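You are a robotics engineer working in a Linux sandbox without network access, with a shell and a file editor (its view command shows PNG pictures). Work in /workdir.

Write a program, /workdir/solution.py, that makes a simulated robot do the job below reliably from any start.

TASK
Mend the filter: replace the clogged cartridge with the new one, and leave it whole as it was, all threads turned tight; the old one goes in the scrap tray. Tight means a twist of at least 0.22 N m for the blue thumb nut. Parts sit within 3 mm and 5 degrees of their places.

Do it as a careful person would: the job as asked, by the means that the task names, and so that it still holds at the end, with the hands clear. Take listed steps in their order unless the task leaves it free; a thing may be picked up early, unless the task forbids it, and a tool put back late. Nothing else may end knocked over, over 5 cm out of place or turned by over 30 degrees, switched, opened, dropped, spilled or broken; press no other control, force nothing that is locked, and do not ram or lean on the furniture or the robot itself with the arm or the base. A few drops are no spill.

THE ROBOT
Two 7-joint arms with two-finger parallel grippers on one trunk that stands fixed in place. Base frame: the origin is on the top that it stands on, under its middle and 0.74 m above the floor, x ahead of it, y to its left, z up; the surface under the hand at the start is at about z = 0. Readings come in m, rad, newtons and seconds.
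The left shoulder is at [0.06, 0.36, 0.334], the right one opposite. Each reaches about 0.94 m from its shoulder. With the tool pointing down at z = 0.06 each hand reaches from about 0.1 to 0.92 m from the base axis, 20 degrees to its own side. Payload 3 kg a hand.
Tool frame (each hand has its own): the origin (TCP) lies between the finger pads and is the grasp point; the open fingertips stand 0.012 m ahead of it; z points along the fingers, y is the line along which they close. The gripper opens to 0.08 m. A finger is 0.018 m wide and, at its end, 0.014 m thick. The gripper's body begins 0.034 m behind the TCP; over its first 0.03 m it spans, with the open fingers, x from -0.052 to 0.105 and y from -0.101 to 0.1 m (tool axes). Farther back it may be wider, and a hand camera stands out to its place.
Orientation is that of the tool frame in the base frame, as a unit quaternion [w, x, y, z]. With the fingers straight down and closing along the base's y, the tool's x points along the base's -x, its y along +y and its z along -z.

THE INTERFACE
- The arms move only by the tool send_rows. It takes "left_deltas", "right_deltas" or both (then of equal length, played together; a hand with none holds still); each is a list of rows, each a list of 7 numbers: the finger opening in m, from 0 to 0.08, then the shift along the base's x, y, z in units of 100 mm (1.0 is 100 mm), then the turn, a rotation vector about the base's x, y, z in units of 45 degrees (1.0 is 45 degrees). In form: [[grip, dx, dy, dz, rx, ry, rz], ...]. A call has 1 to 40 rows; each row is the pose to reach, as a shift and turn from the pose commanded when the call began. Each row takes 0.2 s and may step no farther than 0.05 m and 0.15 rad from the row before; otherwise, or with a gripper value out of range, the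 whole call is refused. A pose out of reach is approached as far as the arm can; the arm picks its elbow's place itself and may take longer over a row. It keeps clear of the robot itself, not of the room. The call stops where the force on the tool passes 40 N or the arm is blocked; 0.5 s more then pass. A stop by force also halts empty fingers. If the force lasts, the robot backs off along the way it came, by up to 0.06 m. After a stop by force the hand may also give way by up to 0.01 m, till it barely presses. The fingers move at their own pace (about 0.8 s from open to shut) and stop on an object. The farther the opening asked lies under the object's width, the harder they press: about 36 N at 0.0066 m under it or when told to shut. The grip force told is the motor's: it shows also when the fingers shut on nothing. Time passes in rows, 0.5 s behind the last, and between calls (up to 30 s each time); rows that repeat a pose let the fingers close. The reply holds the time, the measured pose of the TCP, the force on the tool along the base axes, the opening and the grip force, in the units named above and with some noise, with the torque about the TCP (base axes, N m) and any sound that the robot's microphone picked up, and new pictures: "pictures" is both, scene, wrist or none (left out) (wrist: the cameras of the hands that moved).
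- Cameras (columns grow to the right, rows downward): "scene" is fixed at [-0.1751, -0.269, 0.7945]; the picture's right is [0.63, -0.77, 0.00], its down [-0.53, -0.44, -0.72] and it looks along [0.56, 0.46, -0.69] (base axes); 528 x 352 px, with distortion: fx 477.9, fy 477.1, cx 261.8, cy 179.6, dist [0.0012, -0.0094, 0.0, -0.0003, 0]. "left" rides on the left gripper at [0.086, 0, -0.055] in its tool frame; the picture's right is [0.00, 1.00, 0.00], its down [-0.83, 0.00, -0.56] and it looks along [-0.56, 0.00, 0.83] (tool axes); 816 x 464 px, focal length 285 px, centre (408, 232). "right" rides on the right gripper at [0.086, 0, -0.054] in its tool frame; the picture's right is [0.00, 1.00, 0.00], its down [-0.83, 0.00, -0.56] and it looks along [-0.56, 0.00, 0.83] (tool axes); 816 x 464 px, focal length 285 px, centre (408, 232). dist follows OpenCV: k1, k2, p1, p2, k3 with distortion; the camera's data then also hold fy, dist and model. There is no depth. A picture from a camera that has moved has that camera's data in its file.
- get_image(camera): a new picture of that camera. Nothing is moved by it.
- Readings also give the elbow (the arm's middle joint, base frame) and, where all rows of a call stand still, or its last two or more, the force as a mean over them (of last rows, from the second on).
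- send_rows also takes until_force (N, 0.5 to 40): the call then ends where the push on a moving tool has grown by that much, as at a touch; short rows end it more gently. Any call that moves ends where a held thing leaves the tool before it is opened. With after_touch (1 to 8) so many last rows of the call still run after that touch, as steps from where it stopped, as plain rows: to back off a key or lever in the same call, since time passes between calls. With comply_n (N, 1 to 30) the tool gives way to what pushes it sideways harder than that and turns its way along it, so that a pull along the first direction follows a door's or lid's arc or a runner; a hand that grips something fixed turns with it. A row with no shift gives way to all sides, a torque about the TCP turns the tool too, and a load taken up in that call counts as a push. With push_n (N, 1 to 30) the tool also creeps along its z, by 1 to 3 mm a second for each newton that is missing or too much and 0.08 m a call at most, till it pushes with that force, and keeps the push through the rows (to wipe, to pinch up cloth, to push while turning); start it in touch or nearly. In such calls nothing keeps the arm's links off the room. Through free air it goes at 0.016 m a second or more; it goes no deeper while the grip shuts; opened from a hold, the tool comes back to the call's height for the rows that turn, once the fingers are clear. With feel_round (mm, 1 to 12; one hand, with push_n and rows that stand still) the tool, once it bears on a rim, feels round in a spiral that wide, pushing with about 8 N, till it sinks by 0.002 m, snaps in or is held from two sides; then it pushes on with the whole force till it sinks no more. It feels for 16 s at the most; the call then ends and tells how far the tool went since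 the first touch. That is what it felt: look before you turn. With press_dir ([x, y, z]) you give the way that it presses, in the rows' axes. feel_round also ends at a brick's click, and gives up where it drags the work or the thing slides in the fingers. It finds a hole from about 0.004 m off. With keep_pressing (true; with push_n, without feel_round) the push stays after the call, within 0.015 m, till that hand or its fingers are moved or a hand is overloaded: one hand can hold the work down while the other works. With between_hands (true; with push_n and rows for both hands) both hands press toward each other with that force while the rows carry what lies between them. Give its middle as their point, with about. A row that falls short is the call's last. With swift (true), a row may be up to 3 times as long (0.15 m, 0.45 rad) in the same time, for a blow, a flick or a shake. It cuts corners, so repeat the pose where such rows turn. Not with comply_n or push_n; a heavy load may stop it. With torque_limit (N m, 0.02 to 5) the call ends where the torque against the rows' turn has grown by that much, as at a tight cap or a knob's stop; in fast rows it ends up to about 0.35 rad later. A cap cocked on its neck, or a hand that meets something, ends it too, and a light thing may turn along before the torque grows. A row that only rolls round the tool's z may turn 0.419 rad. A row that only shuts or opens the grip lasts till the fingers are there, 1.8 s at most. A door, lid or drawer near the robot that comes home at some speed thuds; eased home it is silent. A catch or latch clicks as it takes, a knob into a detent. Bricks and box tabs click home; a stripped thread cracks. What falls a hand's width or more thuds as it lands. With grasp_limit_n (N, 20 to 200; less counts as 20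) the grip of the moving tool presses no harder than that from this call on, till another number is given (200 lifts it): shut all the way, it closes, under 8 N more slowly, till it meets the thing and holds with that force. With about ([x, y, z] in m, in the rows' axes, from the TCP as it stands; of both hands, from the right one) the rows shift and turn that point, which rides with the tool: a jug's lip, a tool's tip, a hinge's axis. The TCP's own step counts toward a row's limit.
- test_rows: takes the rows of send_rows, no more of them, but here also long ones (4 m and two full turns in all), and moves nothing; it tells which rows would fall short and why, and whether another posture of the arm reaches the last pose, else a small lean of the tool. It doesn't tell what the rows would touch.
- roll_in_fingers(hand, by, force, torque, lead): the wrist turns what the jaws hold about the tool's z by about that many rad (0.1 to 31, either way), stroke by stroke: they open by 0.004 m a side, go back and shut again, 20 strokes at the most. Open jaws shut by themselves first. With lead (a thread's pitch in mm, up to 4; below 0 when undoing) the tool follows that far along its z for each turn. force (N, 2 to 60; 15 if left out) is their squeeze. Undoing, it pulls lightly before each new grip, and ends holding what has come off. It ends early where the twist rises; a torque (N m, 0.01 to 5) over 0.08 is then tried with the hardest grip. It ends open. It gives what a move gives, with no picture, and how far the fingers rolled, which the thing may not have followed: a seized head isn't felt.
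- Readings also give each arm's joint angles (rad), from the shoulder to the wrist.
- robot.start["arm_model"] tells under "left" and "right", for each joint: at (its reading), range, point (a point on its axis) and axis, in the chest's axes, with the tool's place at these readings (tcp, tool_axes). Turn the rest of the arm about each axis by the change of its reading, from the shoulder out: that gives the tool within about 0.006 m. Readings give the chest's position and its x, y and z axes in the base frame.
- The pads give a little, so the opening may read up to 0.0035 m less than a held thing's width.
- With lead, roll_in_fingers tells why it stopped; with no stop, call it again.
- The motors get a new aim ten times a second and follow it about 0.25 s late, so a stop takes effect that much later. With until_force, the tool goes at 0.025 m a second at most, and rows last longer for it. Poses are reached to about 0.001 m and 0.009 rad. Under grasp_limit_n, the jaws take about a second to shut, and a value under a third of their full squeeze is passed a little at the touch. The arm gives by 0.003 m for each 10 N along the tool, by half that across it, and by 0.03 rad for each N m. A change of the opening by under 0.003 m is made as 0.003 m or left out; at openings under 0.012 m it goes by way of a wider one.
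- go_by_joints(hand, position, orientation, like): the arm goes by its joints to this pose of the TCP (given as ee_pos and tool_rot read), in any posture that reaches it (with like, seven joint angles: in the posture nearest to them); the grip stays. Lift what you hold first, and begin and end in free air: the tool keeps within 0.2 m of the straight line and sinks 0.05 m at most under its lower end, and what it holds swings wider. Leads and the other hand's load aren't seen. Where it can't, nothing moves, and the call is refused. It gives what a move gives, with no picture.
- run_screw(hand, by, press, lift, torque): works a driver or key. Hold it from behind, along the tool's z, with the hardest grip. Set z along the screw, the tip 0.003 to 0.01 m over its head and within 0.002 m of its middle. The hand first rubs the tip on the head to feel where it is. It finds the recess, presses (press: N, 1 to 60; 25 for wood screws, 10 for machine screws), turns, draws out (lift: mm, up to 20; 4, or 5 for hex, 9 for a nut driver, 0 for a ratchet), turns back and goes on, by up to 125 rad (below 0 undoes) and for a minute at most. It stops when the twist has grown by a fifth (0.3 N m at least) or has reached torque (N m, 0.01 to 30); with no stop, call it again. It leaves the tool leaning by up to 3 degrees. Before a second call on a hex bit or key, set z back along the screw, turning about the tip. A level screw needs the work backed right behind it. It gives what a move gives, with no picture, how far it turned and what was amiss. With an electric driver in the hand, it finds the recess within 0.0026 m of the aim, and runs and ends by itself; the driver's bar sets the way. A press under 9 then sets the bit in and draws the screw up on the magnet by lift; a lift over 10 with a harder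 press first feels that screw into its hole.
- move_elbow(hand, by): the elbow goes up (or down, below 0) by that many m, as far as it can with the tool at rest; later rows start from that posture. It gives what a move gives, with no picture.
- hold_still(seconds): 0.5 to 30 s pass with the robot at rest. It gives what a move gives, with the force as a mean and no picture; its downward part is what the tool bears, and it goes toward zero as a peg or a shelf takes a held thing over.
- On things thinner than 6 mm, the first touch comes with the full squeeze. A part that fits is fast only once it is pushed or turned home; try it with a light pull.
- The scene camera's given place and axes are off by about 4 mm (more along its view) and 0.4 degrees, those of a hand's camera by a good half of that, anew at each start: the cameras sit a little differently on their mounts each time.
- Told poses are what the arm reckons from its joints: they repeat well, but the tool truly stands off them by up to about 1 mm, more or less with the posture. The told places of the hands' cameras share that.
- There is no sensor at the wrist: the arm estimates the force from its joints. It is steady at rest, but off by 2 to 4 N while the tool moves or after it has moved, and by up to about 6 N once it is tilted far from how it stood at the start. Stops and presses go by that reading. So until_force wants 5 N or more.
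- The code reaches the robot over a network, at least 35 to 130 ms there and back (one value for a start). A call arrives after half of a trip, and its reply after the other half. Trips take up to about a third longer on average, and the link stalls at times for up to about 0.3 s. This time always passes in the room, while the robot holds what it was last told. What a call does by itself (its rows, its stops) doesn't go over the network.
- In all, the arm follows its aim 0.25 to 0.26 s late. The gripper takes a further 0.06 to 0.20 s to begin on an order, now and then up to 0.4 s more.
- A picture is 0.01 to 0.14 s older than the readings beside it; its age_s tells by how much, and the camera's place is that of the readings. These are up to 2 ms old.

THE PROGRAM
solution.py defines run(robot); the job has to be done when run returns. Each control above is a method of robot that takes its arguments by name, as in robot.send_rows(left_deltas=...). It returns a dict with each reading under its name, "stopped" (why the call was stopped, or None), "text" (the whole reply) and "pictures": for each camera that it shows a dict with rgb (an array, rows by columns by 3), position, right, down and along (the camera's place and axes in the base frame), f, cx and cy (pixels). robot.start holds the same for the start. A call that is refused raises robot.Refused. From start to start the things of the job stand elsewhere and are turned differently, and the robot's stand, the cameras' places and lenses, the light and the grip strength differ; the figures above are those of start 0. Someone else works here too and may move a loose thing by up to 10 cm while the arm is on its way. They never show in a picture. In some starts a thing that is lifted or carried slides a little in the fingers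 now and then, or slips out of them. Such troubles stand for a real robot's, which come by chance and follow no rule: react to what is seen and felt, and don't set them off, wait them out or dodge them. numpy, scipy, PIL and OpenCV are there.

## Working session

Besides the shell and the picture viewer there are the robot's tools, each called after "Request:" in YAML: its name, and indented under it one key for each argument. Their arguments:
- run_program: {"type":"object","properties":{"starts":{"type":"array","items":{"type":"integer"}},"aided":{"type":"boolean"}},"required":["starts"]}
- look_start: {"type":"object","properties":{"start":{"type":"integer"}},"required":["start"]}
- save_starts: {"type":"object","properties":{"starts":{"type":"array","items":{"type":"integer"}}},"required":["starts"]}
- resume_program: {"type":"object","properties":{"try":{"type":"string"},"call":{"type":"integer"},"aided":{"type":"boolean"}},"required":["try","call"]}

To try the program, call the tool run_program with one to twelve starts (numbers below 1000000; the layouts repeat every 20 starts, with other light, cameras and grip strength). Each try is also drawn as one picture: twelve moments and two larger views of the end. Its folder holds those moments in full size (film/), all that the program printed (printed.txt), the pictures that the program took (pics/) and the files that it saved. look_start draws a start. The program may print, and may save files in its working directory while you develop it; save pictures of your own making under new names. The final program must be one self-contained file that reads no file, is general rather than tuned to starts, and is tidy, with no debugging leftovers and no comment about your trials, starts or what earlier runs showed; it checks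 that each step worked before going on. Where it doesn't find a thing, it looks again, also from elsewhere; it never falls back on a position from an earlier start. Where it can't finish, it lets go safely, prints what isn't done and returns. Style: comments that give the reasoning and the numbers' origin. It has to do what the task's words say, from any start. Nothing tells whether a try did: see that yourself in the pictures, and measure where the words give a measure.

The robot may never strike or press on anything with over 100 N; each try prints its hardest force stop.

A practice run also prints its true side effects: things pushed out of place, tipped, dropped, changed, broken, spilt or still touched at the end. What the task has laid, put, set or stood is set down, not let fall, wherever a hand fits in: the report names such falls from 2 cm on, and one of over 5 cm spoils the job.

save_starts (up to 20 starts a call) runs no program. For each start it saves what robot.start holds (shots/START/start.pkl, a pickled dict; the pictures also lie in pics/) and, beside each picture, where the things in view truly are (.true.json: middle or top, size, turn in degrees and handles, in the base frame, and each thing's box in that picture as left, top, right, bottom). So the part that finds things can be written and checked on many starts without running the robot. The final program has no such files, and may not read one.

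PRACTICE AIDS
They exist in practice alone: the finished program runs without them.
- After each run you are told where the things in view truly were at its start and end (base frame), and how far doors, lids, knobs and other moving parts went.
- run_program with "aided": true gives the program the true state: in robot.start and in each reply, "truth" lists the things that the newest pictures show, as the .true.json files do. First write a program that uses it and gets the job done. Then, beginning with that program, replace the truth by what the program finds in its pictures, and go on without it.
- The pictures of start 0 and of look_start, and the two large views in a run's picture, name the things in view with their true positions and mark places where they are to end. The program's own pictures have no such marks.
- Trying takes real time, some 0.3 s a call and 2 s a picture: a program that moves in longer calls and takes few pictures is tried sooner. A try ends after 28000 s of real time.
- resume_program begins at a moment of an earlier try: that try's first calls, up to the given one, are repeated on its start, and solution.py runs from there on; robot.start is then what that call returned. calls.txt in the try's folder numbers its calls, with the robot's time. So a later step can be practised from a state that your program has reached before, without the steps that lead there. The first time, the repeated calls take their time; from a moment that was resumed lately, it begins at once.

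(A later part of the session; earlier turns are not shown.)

```bash
cd /workdir && sed -n 1,380p dev/p3.py
```

```text
# ---------------------------------------------------------------- looking
SEEN = .33    # fit quality: a thing that is there scores 0.45 or more, chance 0.25 or less


def end_shift(part, pose, other):
    """How far a part's ends lie from where they were."""
    swing = (unit(pose[3:]) - unit(other[3:])) * part.height / 2
    return max(np.linalg.norm(pose[:3] - other[:3] + side * swing) for side in (-1, 1))


def fit_at_rest(part, views, pose):
    """Fit a part that rests within a few mm of pose. Returns its pose and the fit's quality."""
    swing = .03 if abs(pose[5]) < .999 else 1e-4
    found, quality = refine(views, part_model(part), pose, (.003, .003, .001, swing, swing, swing))
    return np.r_[found[:2], pose[2], unit(found[3:])], quality


def track(part, view, pose, least=SEEN):
    """The exact pose of a part that is still where it was, else None."""
    found, quality = fit_at_rest(part, [view], pose)
    return found if quality > least and end_shift(part, found, pose) < .006 else None


def slipped(hold, axes, slip):
    """A hold after a slip between the pads: (down, aside, across the pads, swing about their line)."""
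    across = np.array([0., 1., 0.])
    down = unit(-axes[2] * (1 - across))
    swing = Rotation.from_rotvec(slip[..., 3:] * across)
    shift = slip[..., :3] @ np.array([down, np.cross(down, across), across])
    return np.concatenate([swing.apply(hold[:3]) + shift, swing.apply(hold[3:])], -1)


class Eyes:
    """Finds the things with the right hand's camera and keeps the bench up to date."""

    def __init__(self, hand, bench):
        self.hand, self.arm, self.bench = hand, hand.arm, bench
        self.mount = np.zeros(6)

    def look(self):
        reply = self.arm.robot.get_image(camera=self.arm.side)
        opening = self.arm.opening + (.005 if self.hand.part else 0)    # the pads give round a held part
        return View(reply['pictures'][self.arm.side], self.arm.tcp, opening, self.mount)

    def look_at(self, point, height=.21, yaw=0.):
        """Look down on a point, from as near above it as the upright hand gets clear of the walls."""
        tcp = np.r_[within_arm(point, .32, .72), height]
        tcp[:2] = min(tcp[0], self.bench.board[0] + .17), max(tcp[1], -.37)
        off = point[:2] - tcp[:2]
        if np.hypot(*off) > .03:    # the camera looks 34 degrees ahead: turn it toward the point
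            yaw = np.arctan2(off[1], off[0])
        middle, half_range = np.mean(WRIST_STOPS), np.ptp(WRIST_STOPS) / 2 - .5
        wrist = middle + np.clip(wrap(bearing(tcp) - yaw - middle), -half_range, half_range)
        try:
            self.hand.travel(Plan(tcp, tool_axes(bearing(tcp) - wrist)))
        except Blocked as why:
            print(f'Looking from where the hand got to: {why}.')
        return self.look()

    def lookouts(self, first=None):
        """Pictures from above a likely place, then of the whole board from three sides."""
        if first is not None:
            yield self.look_at(first, .26)
        along = plan_axes(self.bench.board[2])[1][:2]
        for turn in (-.8, .8, 2.2):
            for offset in (-.1, .1, -.25, .28):
                point = within_arm(self.bench.board[:2] + offset * along, .32, .72)
                yield self.look_at(point, .32, bearing(point) + turn)

    def flat_guesses(self, step):
        """Places on the board and up to 0.13 m round it, short of the wall."""
        xy = grid(np.arange(.08, .7, step), np.arange(-.55, .75, step))
        return xy[within(xy, self.bench.board, BOARD_HALF, -.13)]

    def survey(self):
        """Find the board and the whole filter on it, and calibrate the camera on the filter."""
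        guesses = grid(np.arange(.2, .55, .01), np.arange(-.3, .45, .01), np.arange(-.35, .36, .035))
        for y in (.09, -.05, .25):
            self.arm.go(np.array([.3, y, .33]), tool_axes(0.), rest=1)
            view = self.look()
            board, quality = best_fit([view], board_model, scan(view, board_model, guesses, 4, 8), (.01, .01, .03))
            if quality > SEEN:
                break
        else:
            raise Setback('the board is not to be seen')
        self.bench.board = board
        self.find_head(view)
        self.calibrate()
        view.remount(self.mount)
        self.bench.board = refine([view], board_model, board, (.003, .003, .01))[0]
        self.find_tray(view)

    def calibrate(self):
        """The camera sits up to some mm off its told place. Pictures of one thing from opposite
        sides and two heights show by how much, since the error turns with the hand."""
        head, model = self.bench.head, head_model(DOME, NUT)
        views = [self.look_at(head, height, bearing(head) + turn)
                 for height, turn in ((.3, -1.5), (.3, 1.6), (.205, 1.6), (.205, .05), (.205, -1.5))]
        found, _ = refine(views, model, np.r_[head, np.zeros(6)], [.005, .005, .03] + [.003] * 3 + [.005] * 3,
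                          (14, 11, 9, 7, 5, 4, 3, 2, 1.5, 1.5), free_mount=True)
        if min(refine([view], model, found[:3], [1e-5] * 3, [1.5])[1] for view in views) < SEEN:
            raise Setback('the pictures of the filter disagree')
        self.mount = found[3:]
        self.bench.move_head(found[:3])

    def find_flat(self, name, model, last, view, yaws, tint=None):
        """Find the head or the tray: where it was last, else anywhere, else from elsewhere."""
        for view in chain([view], self.lookouts(last)):
            if last is not None:
                place, quality = refine([view], model, last, (.003, .003, .03))
                if quality > SEEN:
                    return place
            xy = self.flat_guesses(.007)
            guesses = np.vstack([np.column_stack([xy, np.full(len(xy), yaw)]) for yaw in yaws])
            place, quality = best_fit([view], model, scan(view, model, guesses, 2.2, 6), (.005, .005, .1))
            if quality > SEEN and (tint is None or view.tint(model(place, view.eye, 8)[0]) > tint):
                return place
        raise Setback(f'the {name} is not to be seen')

    def head_as_seen(self):
        stack = self.bench.stack
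        return head_model(*stack[2:] or stack)    # the dome blurs what is in it

    def find_head(self, view):
        yaws = np.radians(np.arange(-90, 90, 7.5))
        self.bench.move_head(self.find_flat('filter', self.head_as_seen(), self.bench.head, view, yaws))

    def find_tray(self, view):
        yaws = np.radians(np.arange(-45, 45, 7.5))
        self.bench.tray = self.find_flat('tray', tray_model, self.bench.tray, view, yaws, tint=.6)    # it is red

    def on_rod(self, part, view):
        """The pose of a part that sits on the rod at any height, or None."""
        model, head = part_model(part), self.bench.head
        guesses = np.array([standing(part, head, foot) for foot in np.arange(part.seat - .002, ROD_TOP, .001)])
        pose, quality = best_fit([view], model, scan(view, model, guesses, 2, 3),
                                 (.0005, .0005, .003, .003, .003, 1e-4))
        low, high = part.tint
        if quality > SEEN and low < view.tint(hull(part, pose, .8)) < high:
            return np.r_[pose[:3], UP]
        return None

    def hide_others(self, view, part, nearer_than=np.inf):
        shapes = self.bench.head_shapes() + [hull(p, pose) for p, pose in self.bench.poses.items() if p is not part]
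        for points in shapes:
            if np.linalg.norm(points - view.eye, axis=1).min() < nearer_than:
                view.hide(points)

    def candidates(self, part, view):
        """Poses, best first, at which a part may stand or lie in this picture."""
        self.hide_others(view, part)
        model, fits = part_model(part), []
        ends = [UP, -UP] if part in ONE_WAY else [UP]
        sides = plan_axes(np.radians(np.arange(0, 180, 12)))[0]
        for step, height, axes in ((.0035, part.height / 2, ends), (.005, part.radius, sides)):
            xy = self.flat_guesses(step)
            middles = np.column_stack([xy, self.bench.level(xy) + height])
            middles = middles[view.free[view.cells(view.pixels(middles))] > 0]
            middles = middles[np.linalg.norm(middles - view.eye, axis=1) < .48]    # farther off it is too small
            if len(middles):
                guesses = np.vstack([np.hstack([middles, np.tile(axis, (len(middles), 1))]) for axis in axes])
                fits += [refine([view], model, guess, (.004, .004, .003, .1, .1, .1))
                         for guess in scan(view, model, guesses, 1.6, 6)]
        low, high = part.tint
        return [pose for pose, quality in sorted(fits, key=lambda fit: -fit[1])
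                if quality > SEEN - .05 and low < view.tint(hull(part, pose, .8)) < high]

    def confirm(self, part, guess):
        """Take a closer look at a candidate from two sides. Returns its pose, or None."""
        views = [self.look_at(guess, yaw=bearing(guess) + turn) for turn in (-.8, .9)]
        for view in views:
            self.hide_others(view, part, np.linalg.norm(guess[:3] - view.eye) - part.radius)
        fits = []
        for way in (1, -1) if part in ONE_WAY else (np.copysign(1, guess[5]),):
            pose, quality = refine(views, part_model(part), np.r_[guess[:3], way * unit(guess[3:])],
                                   (.005, .005, .004, .1, .1, .1), (9, 7, 5, 3, 2, 1.5))
            # A part seldom leans on something, and such a fit has more freedom: it has to be clearly better.
            fits += [(np.r_[pose[:3], unit(pose[3:])], quality - .12),
                     fit_at_rest(part, views, self.bench.resting(part, pose))]
        pose, quality = max(fits, key=lambda fit: fit[1])
        return pose if quality > SEEN else None

    def search(self, part, last):
        """Look for a part that isn't where it was: first on the rod, then all over the bench."""
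        bench = self.bench
        if last is not None and np.hypot(*(last[:2] - bench.head[:2])) < .06:
            pose = self.on_rod(part, self.look_at(bench.head))
            if pose is not None:
                bench.poses[part] = pose
                bench.stack.append(part)
                return
        for view in self.lookouts(last):
            for guess in self.candidates(part, view)[:2]:
                pose = self.confirm(part, guess)
                if pose is not None:
                    bench.poses[part] = pose
                    return

    def check_hold(self):
        """See how the held part really sits in the fingers, for it may have slid. Returns the picture."""
        view, part, hold = self.look(), self.hand.part, self.hand.hold

        def model(slip, eye, count):
            return part_model(part)(in_base(slipped(hold, view.tool, slip), view.tcp, view.tool), eye, count)

        # From so near, one picture hardly tells a shift aside from a slide down. A part mostly stays
        # put or slides straight down, so the freer a fit is, the better it has to be.
        slides = grid(np.arange(0, .021, .002), [0], [0], [0])
        swings = grid(np.arange(-.004, .021, .002), np.arange(-.008, .009, .002), [0], np.arange(-.6, .61, .05))
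        trials = ((slides[:1], (.0005, .0004, .0003, .005), 0),
                  (slides, (.002, .0004, .0003, .005), .05),
                  (scan(view, model, swings, 3, 3), (.003, .003, .0003, .05), .17))
        fits = [(best_fit([view], model, guesses, spread), handicap) for guesses, spread, handicap in trials]
        (slip, quality), _ = max(fits, key=lambda fit: fit[0][1] - fit[1])
        if quality > SEEN - .05:
            self.hand.hold = slipped(hold, view.tool, slip)
        if part is not DOME:    # the camera sees through that
            view.hide(hull(part, self.hand.pose()))
        return view


# ---------------------------------------------------------------- handling
class Hand:
    """One hand, the part that it holds, and the plan that it set out for last."""

    def __init__(self, robot, side):
        self.arm = Arm(robot, side)
        self.part = self.hold = self.plan = None

    def pose(self):
        return in_base(self.hold, self.arm.tcp, self.arm.axes)

    def foot_height(self):
        return self.pose()[2] - self.part.height / 2

    def clear_height(self, axes):
        """The TCP's height at which the hand and its load pass 0.015 m over the rod."""
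        points = hand_corners(OPEN)
        if self.part:
            points = np.vstack([points, hull(self.part, self.hold)])
        return ROD_TOP + .015 - lowest(points, axes)

    def rise_clear(self, *axes):
        """Go straight up to where the hand is clear, as it is turned now and with these axes."""
        height = max(self.clear_height(turned) for turned in (self.arm.aim_axes, *axes))
        if self.arm.aim[2] < height - .005:
            self.arm.rise(height, step=.02)
        return height

    def travel(self, plan):
        """Go up, and across to above the plan's place."""
        arm, legs = self.arm, [plan]
        yaws, tilts, sways = np.transpose([tool_angles(arm.aim_axes), tool_angles(plan.axes)])
        if np.hypot(tilts, sways).max() > .3 and abs(yaws[1] - yaws[0]) > .8:
            # A tilted hand would sweep a wide circle: turn it upright, half way and well within reach.
            middle = within_arm((arm.aim + plan.tcp) / 2, .4, .62, arm.side)
            legs = [Plan(middle, tool_axes(yaw)) for yaw in yaws] + legs
        height = self.rise_clear(*(leg.axes for leg in legs))
        self.plan = plan
        if not self.part:
            arm.grip = OPEN
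        for leg in legs:
            arm.go(np.r_[leg.tcp[:2], max(height, plan.tcp[2])], leg.axes, rest=int(leg is plan))

    def grip(self, part, hold):
        """Shut the fingers, which centre the part between them and square it."""
        self.arm.jaws(0.)
        if abs(self.arm.opening - 2 * part.radius + .002) > .0045:    # the pads give by up to 3.5 mm
            raise Setback(f'the fingers did not close round the {part.name}')
        self.part, self.hold = part, np.r_[hold[:3] * [1, 0, 1], unit(hold[3:] * [1, 0, 1])]

    def carrying(self, foot, yaw):
        """The plan that holds the part upright with its foot there, with the tool at that yaw."""
        axes = tool_axes(yaw, upright_tilt(self.hold))
        return Plan(foot + self.part.height / 2 * UP - axes @ self.hold[:3], axes)

    def touch_down(self, plan):
        """Lower the part till it bears. One that has slid in the fingers does so up to 0.016 m early."""
        arm = self.arm
        touched = (arm.move(plan.tcp + .012 * UP, step=.005, until_force=8)
                   or arm.move(plan.tcp - .008 * UP, step=.002, until_force=6))
        if not touched or arm.tcp[2] > plan.tcp[2] + .016:
            raise Blocked(f'the {self.part.name} did not come to rest where it should')

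    def let_go(self):
        """Open the fingers round the part. Returns its pose."""
        part, pose = self.part, self.pose()
        self.part = self.hold = None
        self.arm.jaws(gape(part))
        return pose

    def note_loss(self):
        """If the fingers have lost their part, return it with the pose that it should have."""
        if not self.part or not self.arm.is_empty():
            return {}
        lost = {self.part: self.pose()}
        self.part = self.hold = None
        return lost


# ---------------------------------------------------------------- the job
WHOLE = [NEW, PLATE, DOME, NUT]
THREAD_START = .163            # the nut's foot, where it lies loose on the rod's thread
STROKE = np.radians(300)       # of the wrist's 328 degrees
STROKE_RISE = .00104           # an M8 thread's pitch of 1.25 mm, over one stroke
TIGHT = .45                    # N m: twice what is asked, as the reading is rough; the head turns at 0.7
MOST_STEPS = 60                # the job takes 15 steps, and a setback about 4 more
# Each hand waits beside the board on its own side; they meet over its near edge.
WAITING = {'left': np.array([.36, .68, .32]), 'right': np.array([.4, -.3, .32])}
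MEETING = np.array([.38, 0, .33])


class Job:
    def __init__(self, robot):
        self.bench, self.hand, self.helper = Bench(), Hand(robot, 'right'), Hand(robot, 'left')
        self.arm, self.eyes = self.hand.arm, Eyes(self.hand, self.bench)
        self.sound = 0                # how many parts of WHOLE have been seen to sit right
        self.missing = {NEW: None}    # parts to look for, each with the place where it was last
        self.doubt = False            # whether things may have moved since they were seen

    # ------------------------------------------------------------ the order of the work
    def run(self):
        for _ in range(MOST_STEPS):
            try:
                if self.step():
                    return True
            except Setback as why:
                print(f'Setback: {why}.')
                self.doubt = True
                if isinstance(why, Blocked) and self.hand.plan:
                    self.bench.spoilt.append(self.hand.plan)
        return False

    def step(self):
        """Do the one thing that the state of the work calls for. Returns True when all is done."""
        bench, stack = self.bench, self.bench.stack
        if bench.tray is None:
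            self.arm.rise(.32)    # out from under the shelf
            self.park_helper()
            self.eyes.survey()
        elif self.doubt:
            self.take_stock()
        elif self.missing:
            self.find_missing()
        elif stack == WHOLE[:self.sound + 1] and len(stack) > self.sound and self.finish(stack[-1]):
            self.sound += 1
        elif len(stack) > self.sound:
            self.take_off(stack[-1])
        elif not bench.in_tray(OLD):
            self.scrap()
        elif self.sound < len(WHOLE):
            self.put_on(WHOLE[self.sound])
        else:
            self.eyes.find_tray(self.eyes.look_at(bench.tray, .26))
            self.look_over(OLD)
            return bench.in_tray(OLD)
        return False

    def park_helper(self):
        """The left hand goes round its own pedestal to where it waits."""
        arm, place = self.helper.arm, WAITING['left']
        if np.linalg.norm(arm.tcp - place) > .02:
            arm.rise(place[2])
            for point in (np.array([.44, .36, place[2]]), place):
                arm.go(point, DOWN)

    def take_stock(self):
        """After a setback: free the hands, then see again where everything is."""
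        bench = self.bench
        for hand in (self.hand, self.helper):
            self.missing.update(hand.note_loss())
            if hand.arm.grip == 0 and not hand.part:
                hand.arm.jaws(hand.arm.opening + .012)
        if self.helper.part:
            self.helper_sets_down()
        self.park_helper()
        if self.hand.part:
            self.set_down()
```

```bash
cd /workdir && sed -n '381,$p' dev/p3.py; cat dev/mk.sh dev/wrap2.py dev/lg.sh
```

```text
        self.eyes.find_head(self.eyes.look_at(bench.head, .26))
        self.eyes.find_tray(self.eyes.look_at(bench.tray, .26))
        for part in bench.loose_parts():
            self.look_over(part)
        self.doubt = False

    def look_over(self, part):
        """Check that a loose part is where it was; else it counts as missing."""
        last = self.bench.poses[part]
        pose = track(part, self.eyes.look_at(last), last)
        if pose is None:
            self.missing[part] = self.bench.take(part)
        else:
            self.bench.poses[part] = pose

    def find_missing(self):
        for part, last in list(self.missing.items()):
            self.eyes.search(part, last)
            if part in self.bench.poses:
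                del self.missing[part]
        if self.missing:
            raise Lost(' and the '.join(part.name for part in self.missing) + ' cannot be found')

    # ------------------------------------------------------------ picking up and setting down
    def choose_grasp(self, part, uses, without=()):
        """The best grip, as (plan, hold), for the first use that any grip serves. A use judges a hold."""
        options = grasps(self.bench, part, self.bench.obstacles([part, *without]))
        for use in uses:
            unfit = set()
            for plan, hold in options:
                kind = tuple(hold.round(2))    # many grips differ only by a turn about the part's axis
                if kind not in unfit and use(hold):
                    return plan, hold
                unfit.add(kind)
        return None

    def can_set_down(self, part, *choice):
        """The use of setting a part down in that way."""
        return lambda hold: placement(self.bench.without(part), part, hold, *choice)

    def pick(self, part, plan, hold):
        """Grip a part and lift it, checking on the way down that it is still there."""
        hand, arm, bench, eyes = self.hand, self.arm, self.bench, self.eyes

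        def sight(view, least=SEEN):
            found = track(part, view, bench.poses[part], least)
            if found is None:
                raise Setback(f'the {part.name} is no longer where it was')
            return found

        planned = bench.poses[part]
        bench.poses[part] = sight(eyes.look_at(planned, yaw=tool_angles(plan.axes)[0]))
        tcp = plan.tcp + bench.poses[part][:3] - planned[:3]
        hand.travel(Plan(tcp, plan.axes))
        arm.jaws(gape(part))
        sightings = []
        for height, least in ((.04, SEEN), (0, .2)):    # from very near, the dome's outline is faint
            arm.lower(tcp + height * UP)
            sightings.append(sight(eyes.look(), least))
        seen = in_tool(np.mean(sightings, 0), arm.tcp, arm.axes)
        seen[3:] *= np.sign(seen[3:] @ hold[3:])    # of two like ends, the plan says which is the top
        hand.grip(part, seen)
        bench.take(part)
        arm.rise(arm.aim[2] + .01, step=.004)
        hand.rise_clear()

    def choose_spot(self, keep_clear):
        """Where the held part goes: the clogged cartridge into the tray, and upright if the hold allows."""
        part, hold = self.hand.part, self.hand.hold
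        for into_tray in (True, False) if part is OLD else (False,):
            for stance in (UPRIGHT, LYING, UPTURNED):
                for keep in (keep_clear, ()):
                    if plan := placement(self.bench, part, hold, stance, into_tray, keep):
                        return plan, into_tray
        raise Setback(f'there is no room for the {part.name}')

    def set_down(self, keep_clear=()):
        """Set the held part down, and let go only at the touch."""
        hand, bench, part = self.hand, self.bench, self.hand.part
        for _ in range(3):    # till neither the hold nor the tray has changed on the way
            plan, into_tray = self.choose_spot(keep_clear)
            hand.travel(plan)
            hold, tray = hand.hold, bench.tray
            view = self.eyes.check_hold()
            if into_tray:
                self.eyes.find_tray(view)
            if end_shift(part, hand.hold, hold) < .003 and np.hypot(*(bench.tray - tray)[:2]) < .008:
                break
        hand.travel(plan)
        hand.touch_down(plan)
        bench.poses[part] = bench.resting(part, hand.let_go())
        self.look_over(part)

    def bring_within_grip(self, part, uses):
        """No grip of a part serves these uses. Stand it up, turn it over, lay it elsewhere or clear round it."""
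        uses = [*uses, self.can_set_down(part), is_upturned, self.can_set_down(part, LYING)]
        if grasp := self.choose_grasp(part, uses):
            self.pick(part, *grasp)
            return self.turn_over() if is_upturned(grasp[1]) else self.set_down()
        for other in self.bench.loose_parts():
            freed = other is not part and self.choose_grasp(part, uses, without=[other])
            grasp = freed and self.choose_grasp(other, [self.can_set_down(other, UPRIGHT), self.can_set_down(other, LYING)])
            if grasp:
                self.pick(other, *grasp)
                return self.set_down(keep_clear=[footprint(freed[0])])
        raise Lost(f'{part.name} cannot be gripped')

    def turn_over(self):
        """Hand the upturned part to the left hand, which takes it by its top and stands it on the board."""
        hand, helper, part = self.hand, self.helper, self.hand.part
        hand.travel(Plan(MEETING, DOWN))
        self.eyes.check_hold()
        # The part's top is turned to the left. The right fingers close from above and below it,
        # the left ones from before and behind, so they pass each other.
        upturning = tool_axes(0., wrap(upright_tilt(hand.hold) + np.pi))
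        hand.arm.go(MEETING, Rotation.from_rotvec([np.pi / 2, 0, 0]).as_matrix() @ upturning, rest=1)
        pose, axes = hand.pose(), tool_axes(np.pi / 2, np.pi / 2)
        tcp = pose[:3] + (part.height / 2 - part.depth) * pose[3:]
        helper.arm.go(np.array([.44, .36, MEETING[2]]))
        helper.arm.grip = gape(part)
        helper.arm.go(tcp + .08 * pose[3:], axes)
        helper.arm.go(tcp, step=.005, until_force=10)
        helper.grip(part, in_tool(pose, helper.arm.tcp, helper.arm.axes))
        hand.let_go()
        self.helper_sets_down()

    def helper_sets_down(self):
        hand, helper, part = self.hand, self.helper, self.helper.part
        if np.linalg.norm(hand.arm.tcp - helper.arm.tcp) < .15:
            hand.arm.go(hand.arm.aim - [0, .1, 0], step=.02)
        hand.arm.go(WAITING['right'], DOWN)
        helper.arm.go(np.r_[helper.arm.aim[:2], MEETING[2]], DOWN)
        plan = placement(self.bench, part, helper.hold, side='left')
        if plan is None:
            raise Setback(f'there is no room for the {part.name}')
        helper.travel(plan)
        helper.touch_down(plan)
        self.missing[part] = helper.let_go()
        self.park_helper()

    # ------------------------------------------------------------ taking the filter apart
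    def take_off(self, part):
        """Take the top part off the rod and stand it on the board."""
        if part is OLD:
            return self.scrap()
        if part is NUT:
            self.unscrew()
        elif grasp := self.choose_grasp(part, [self.can_set_down(part)]):
            self.pick(part, *grasp)
        else:
            raise Lost(f'{part.name} cannot be gripped')
        # The tall dome must leave the hand room to set the flat plate down.
        spot = PLATE in self.bench.stack and placement(self.bench, PLATE, np.r_[0, 0, PLATE.height / 2, -UP])
        self.set_down(keep_clear=[footprint(spot)] if part is DOME and spot else ())

    def scrap(self):
        self.eyes.find_tray(self.eyes.look_at(self.bench.tray, .26))
        uses = [self.can_set_down(OLD, stance, True) for stance in (UPRIGHT, LYING)]
        grasp = self.choose_grasp(OLD, uses)
        if grasp is None:
            return self.bring_within_grip(OLD, uses)
        self.pick(OLD, *grasp)
        self.set_down()

    def inspect(self, part, yaw=0.):
        """See how a part sits on the rod. Returns how far it is above its seat."""
        bench, eyes = self.bench, self.eyes
        view = eyes.look_at(bench.head, .215, yaw)
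        eyes.find_head(view)
        pose = eyes.on_rod(part, view)
        if pose is None:
            self.missing[part] = bench.take(part)
            raise Setback(f'the {part.name} is not on the rod')
        bench.poses[part] = pose
        return pose[2] - part.height / 2 - part.seat

    def reach_nut(self, wrist):
        """Bring the open fingers round the nut on the rod, with the wrist at that angle.
        Returns how far the nut is above its seat."""
        arm, bench = self.arm, self.bench
        gap = self.inspect(NUT, bearing(bench.head) - wrist)
        tcp = np.r_[bench.head[:2], NUT.seat + gap + NUT.height - NUT.depth]
        arm.go(np.r_[tcp[:2], arm.aim[2]])
        arm.roll(arm.wrist - wrist)
        arm.jaws(.05)
        arm.lower_exactly(tcp)
        if track(NUT, self.eyes.look(), bench.poses[NUT]) is None:
            raise Setback('the thumb nut is no longer where it was')
        return gap

    def unscrew(self):
        """Undo the nut stroke by stroke, following its thread, and lift it off once it is free."""
        hand, arm = self.hand, self.arm
        foot = NUT.seat + self.reach_nut(WRIST_STOPS[1] - .28)
        for _ in range(12):
            arm.jaws(0.)
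            arm.roll(STROKE, STROKE_RISE)
            foot += STROKE_RISE
            if foot > THREAD_START - .0007:
                # While the thread holds, the arm gives to a pull of 4 mm: that takes 13 N,
                # and the filter weighs 18 N.
                before = arm.tcp[2]
                arm.rise(arm.aim[2] + .004, rest=1)
                if arm.tcp[2] - before > .0022 and arm.force[2] > -8:
                    hand.grip(NUT, np.r_[0, 0, NUT.height / 2 - NUT.depth, -UP])
                    self.bench.take(NUT)
                    return hand.rise_clear()
                arm.rise(arm.aim[2] - .004)
            arm.jaws(.046)
            arm.roll(-STROKE)
        raise Setback('the thumb nut does not come off')

    # ------------------------------------------------------------ building it up again
    def put_on(self, part):
        grasp = self.choose_grasp(part, [fits_over_rod])
        if grasp is None:
            return self.bring_within_grip(part, [fits_over_rod])
        self.pick(part, *grasp)
        if not (self.thread_on() or self.thread_on()):
            raise Setback(f'the {part.name} does not go down the rod')
        self.bench.stack.append(part)
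        self.bench.poses[part] = np.r_[self.hand.let_go()[:3], UP]

    def thread_on(self):
        """Lower the held part over the rod. Returns whether it got all the way down."""
        hand, arm, bench, part = self.hand, self.arm, self.bench, self.hand.part
        seat = THREAD_START if part is NUT else part.seat

        def on_rod(foot, yaw):
            return hand.carrying(np.r_[bench.head[:2], foot], yaw)

        room = bench.room(*on_rod(seat, YAWS), gape(part), bench.obstacles(at_rod=True))
        yaw = YAWS[np.argmax(np.minimum(room, AMPLE_ROOM) - .004 * np.abs(YAWS))]
        hand.travel(on_rod(seat, yaw))
        place, quality = refine([self.eyes.check_hold()], self.eyes.head_as_seen(), bench.head, (.002, .002, .02))
        if quality < SEEN or not fits_over_rod(hand.hold):
            raise Setback(f'the filter has moved, or the {part.name} has turned in the fingers')
        bench.move_head(place)
        # The tight places: the rod's tip for the flat parts, the last 25 mm for the long ones.
        long = part.height > .05
        arm.go(*on_rod(ROD_TOP + .012, yaw), step=.005)
        arm.lower_exactly(on_rod(seat + .028 if long else ROD_TOP + .003, yaw).tcp)
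        if self.sink(seat) < .0015:
            return True
        self.eyes.check_hold()    # a part that has slid in the fingers only seems to be caught
        return self.peck(seat) if long else self.feel(seat)

    def sink(self, seat):
        """Go down gently to the touch. Returns how far the held part's foot is still above its seat."""
        gap = self.hand.foot_height() - seat
        self.arm.move(self.arm.aim - (gap + .004) * UP, step=.0015, until_force=6)
        return self.hand.foot_height() - seat

    def feel(self, seat):
        """A flat part feels round for the rod's tip and the step under its thread, which catch it
        10 mm or more above its seat."""
        for _ in range(4):
            if self.hand.foot_height() - seat < .005:
                return True
            self.arm.send(np.zeros((3, 3)), np.zeros((3, 3)), push_n=6, feel_round=3, press_dir=[0, 0, -1])
            self.sink(seat)
        return False

    def peck(self, seat):
        """A long part would swing in the fingers if it were rubbed round. It is lifted off
        where it catches, and tried again a little to the side."""
        hand, arm, part = self.hand, self.arm, self.hand.part
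        shifts = np.vstack([radius * plan_axes(np.arange(count) * 2 * np.pi / count)[0]
                            for radius, count in ((.0011, 6), (.0022, 9))])
        gap = hand.foot_height() - seat
        for _ in range(3):    # the dome can catch at the rod's tip, the cup's rim and the rod's step
            if gap < .0015:
                return True
            caught, start = gap, Plan(arm.aim + .002 * UP, arm.aim_axes)
            # At the cup's rim the dome's top is on the rod already: only its foot may go sideways.
            at_rim = part is DOME and .004 < gap < .012
            top = in_base(hand.hold, *start)[:3] + part.height / 2 * UP
            for shift in shifts:
                swing = Rotation.from_rotvec(np.cross(shift, UP) / part.height * at_rim).as_matrix()
                arm.go(arm.aim + .002 * UP)
                arm.go(top + swing @ (start.tcp - top) if at_rim else start.tcp + shift, swing @ start.axes)
                gap = self.sink(seat)
                if gap < max(caught - .0015, .0015):
                    break
            else:
                break
        return gap < .0035    # so near its seat, the look that follows decides

    def finish(self, part):
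        """Make sure that the part on top of the rod sits right; the nut is screwed tight first."""
        if part is NUT:
            self.screw_down()
        gap = self.inspect(part)
        if gap < (.002 if part in (DOME, NUT) else .003):    # the dome can catch only 3 mm above its seat
            return True
        print(f'The {part.name} sits {gap * 1000:.1f} mm too high, so it comes off again.')
        self.sound -= part is NUT    # the dome under it is in doubt too
        return False

    def screw_down(self):
        arm, wound_back = self.arm, WRIST_STOPS[0] + .3
        gap = self.reach_nut(wound_back)
        seated = arm.aim - gap * UP
        for _ in range(16):
            arm.jaws(0.)
            # The torque stop comes late in fast strokes, so the last 2.8 mm are turned at half speed.
            pace, limit = (.41, .5) if gap > .0028 else (.2, .3)
            sinking, wrist = STROKE_RISE * (gap > -.0005), arm.wrist
            stopped = arm.roll(-STROKE, -sinking, pace, torque_limit=limit)
            gap -= sinking * (arm.wrist - wrist) / STROKE
            arm.jaws(.046)
            if stopped:
                arm.go(seated + gap * UP, tool_axes(tool_angles(arm.axes)[0]))
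                if self.tighten():
                    return
            arm.roll(arm.wrist - wound_back)
        raise Setback('the thumb nut does not draw tight')

    def tighten(self):
        """A moving arm's torque reading is rough, so the twist is tried in small steps, each read at
        rest: from that reading, and from the tool's lag behind its aim, which is 0.03 rad for each N m."""
        arm, twists = self.arm, [0]
        arm.roll(arm.wrist + 1.)
        arm.jaws(0.)
        while len(twists) < 14 and min(twists[-2:]) < TIGHT and twists[-1] < .65:
            arm.roll(-np.radians(4))
            lag = Rotation.from_matrix(arm.axes @ arm.aim_axes.T).as_rotvec()[2]
            twists.append((lag / .03 + arm.torque[2]) / 2)
        arm.jaws(.046)
        if twists[-1] >= TIGHT:
            print(f'The thumb nut is tight, at about {twists[-1]:.2f} N m.')
        return twists[-1] >= TIGHT

    def leave(self, hand):
        """End with an empty hand, clear of the work. A part that is still held is set down first,
        if need be wherever it first bears."""
        arm = hand.arm
        hand.note_loss()
        if hand.part:
            with suppress(Setback):
                self.set_down() if hand is self.hand else self.helper_sets_down()
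        if hand.part:
            with suppress(Setback):
                arm.move(arm.aim * [1, 1, 0], step=.005, until_force=6)
            hand.let_go()
        if arm.grip == 0:
            arm.jaws(arm.opening + .012)
        arm.rise(max(arm.aim[2], .3), step=.02)


def is_upturned(hold):
    return hold[5] > .7


def run(robot):
    job, done = Job(robot), False
    try:
        done = job.run()
    except Lost as why:
        print(f'The {why}.')
    for hand in (job.helper, job.hand):
        try:
            job.leave(hand)
        except Setback as why:
            print(f'The {hand.arm.side} hand could not get clear: {why}.')
    if done:
        print('The filter is mended, and the clogged cartridge is in the tray.')
    else:
        undone = [f'fitting the {part.name}' for part in WHOLE[job.sound:]]
        undone += [] if job.bench.in_tray(OLD) else ['scrapping the clogged cartridge']
        print('Not done:', ', '.join(undone))
cat dev/p1.py dev/p2.py dev/p3.py dev/wrap2.py $@ > solution.py; python -c "import solution"


# ---- development wrapper (never part of the final file) ----
import pickle as _pk, time as _tm, traceback as _tb, sys as _sys, builtins as _b
_run = run
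_T0 = _tm.time()
DEV = {'truth': {}, 'n': 0, 'state': {}, 'log': None, 'calls': 0, 'job': None}
_SHORT = {'blue thumb nut': 'nut', 'filter dome': 'dome', 'pressure plate': 'plate', 'clogged cartridge': 'old', 'new cartridge': 'new', 'filter head': 'head', 'scrap tray': 'tray', 'filter board': 'board'}
def LOG(*a):
    if DEV['log'] is None: DEV['log'] = open('log.txt', 'w')
    _b.print(*a, file=DEV['log'], flush=True)
def print(*a):
    LOG('PRINT', *a); t = ' '.join(map(str, a)); DEV.setdefault('said', []).append(t[:40])
    if DEV['said'].count(t[:40]) <= 3: _b.print(f"#{DEV['calls']}", t.split('; the commanded')[0])
def _who(depth):
    fr = _sys._getframe(depth); who = []
    while fr and fr.f_code.co_name not in ('run', 'step'):
        who.append(fr.f_code.co_name); fr = fr.f_back
    return who
_refine = refine
def refine(views, model, guess, spread, *a, **k):
    x, q = _refine(views, model, guess, spread, *a, **k); w = _who(2)
    if w and w[0] not in ('<listcomp>', 'best_fit', 'candidates'):
        LOG(f"      fit {'<'.join(w[:3])} q={q:.2f} x={np.round(x[:3] * 1000, 1).tolist()} {np.round(x[3:], 3).tolist()} d={np.round((x - guess)[:3] * 1000, 1).tolist()}")
    return x, q
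_best = best_fit
def best_fit(views, model, guesses, spread):
    x, q = _best(views, model, guesses, spread)
    if x is not None: LOG(f"      best {'<'.join(_who(2)[:3])} q={q:.2f} x={np.round(x[:3] * 1000, 1).tolist()} {np.round(x[3:], 3).tolist()} d={np.round((x - guesses[0])[:3] * 1000, 1).tolist()}")
    return x, q
_init = Job.__init__
def _init2(self, robot): _init(self, robot); DEV['job'] = self
Job.__init__ = _init2
def _snapshot():
    j = DEV['job']
    if j is None: return None
    b = j.bench
    return dict(board=b.board, tray=b.tray, head=b.head, stack=[p.name for p in b.stack], poses={p.name: v.copy() for p, v in b.poses.items()}, mount=j.eyes.mount, held=j.hand.part and j.hand.part.name, hold=j.hand.hold, sound=j.sound, missing={p.name: v for p, v in j.missing.items()}, grip=j.arm.grip)
class _Spy:
    def __init__(s, robot):
        s.r = robot; s.start = robot.start; s.Refused = robot.Refused; s.told = {}
        s.eat(robot.start)
    def eat(s, r):
        DEV['state'].update({k: v for k, v in r.items() if k not in ('pictures', 'arm_model', 'truth')})
        out = []
        for t in r.get('truth', []) or []:
            n = _SHORT.get(t['name'])
            if n and 'centre' in t:
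                DEV['truth'][n] = t
                o = s.told.get(n)
                if o is not None and (np.abs(np.array(o['centre']) - t['centre']).max() > .0015 or abs(o['tilt'] - t['tilt']) > 1.5 or (n in ('head', 'tray') and abs(o['yaw'] - t['yaw']) > 1.5)):
                    out.append(f"{n}={t['centre']} tilt {t['tilt']} yaw {t['yaw']}"); s.told[n] = t
                elif o is None: s.told[n] = t
        return out
    def __getattr__(s, name):
        f = getattr(s.r, name)
        def call(**kw):
            who = [w for w in _who(2) if w not in ('send', 'move', 'look')]
            try: r = f(**kw)
            except s.Refused as e:
                print('   REFUSED', name, e); raise
            DEV['calls'] += 1
            ch = s.eat(r); S = DEV['state']
            if name == 'get_image':
                DEV['n'] += 1; cam = kw['camera']
                _pk.dump({'pic': r['pictures'][cam], 'r': dict(S), 'truth': dict(DEV['truth']), 'cam': cam, 'call': DEV['calls'], 'job': _snapshot()}, open(f"shot_{DEV['n']:03d}_{'-'.join(who[:3])}.pkl", 'wb'))
                LOG(f"  #{DEV['calls']} shot {DEV['n']} {'<'.join(who[:4])}", *(['||'] + ch if ch else []))
                return r
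            h = 'left' if 'left_deltas' in kw or kw.get('hand') == 'left' else 'right'
            ex = [l.split('; the commanded')[0] for l in r['text'].split('\n') if not l.startswith(('left_', 'right_', 'chest', 't:', 'stops so far', 'head pan', 'left joints', 'right joints'))]
            q = S[h + '_joint angles']
            LOG(f"  #{DEV['calls']} t={S['t']:.0f}/{_tm.time() - _T0:.0f} {h[0]} {'<'.join(who[:4])} p={np.round(np.array(S[h + '_ee_pos']) * 1000, 1).tolist()} F={[float(f) for f in S[h + '_contact_force']]} Tz={S[h + '_torque'][2]} w={S[h + '_gripper_width']} q4={q[3]:.2f} q7={q[6]:.2f}", *ex, *(['||'] + ch if ch else []))
            return r
        return call
def run(robot):
    try: _run(_Spy(robot))
    except Exception: print('CRASH', _tb.format_exc()[-900:])
    _b.print(f"t={DEV['state']['t']:.0f} real={_tm.time() - _T0:.0f} calls={DEV['calls']}")
#!/bin/sh
# usage: lg.sh run from to
awk -v a=$2 -v b=$3 '{ if (match($0, /^  #[0-9]+/)) { n = substr($0, 4, RLENGTH-3)+0 } if (n>=a && n<=b) print }' runs/$1/log.txt | sed -e 's/stopped in row/row/; s/ (right hand)//; s/^ *//; s/, /,/g' | cut -c1-${4:-210}
```

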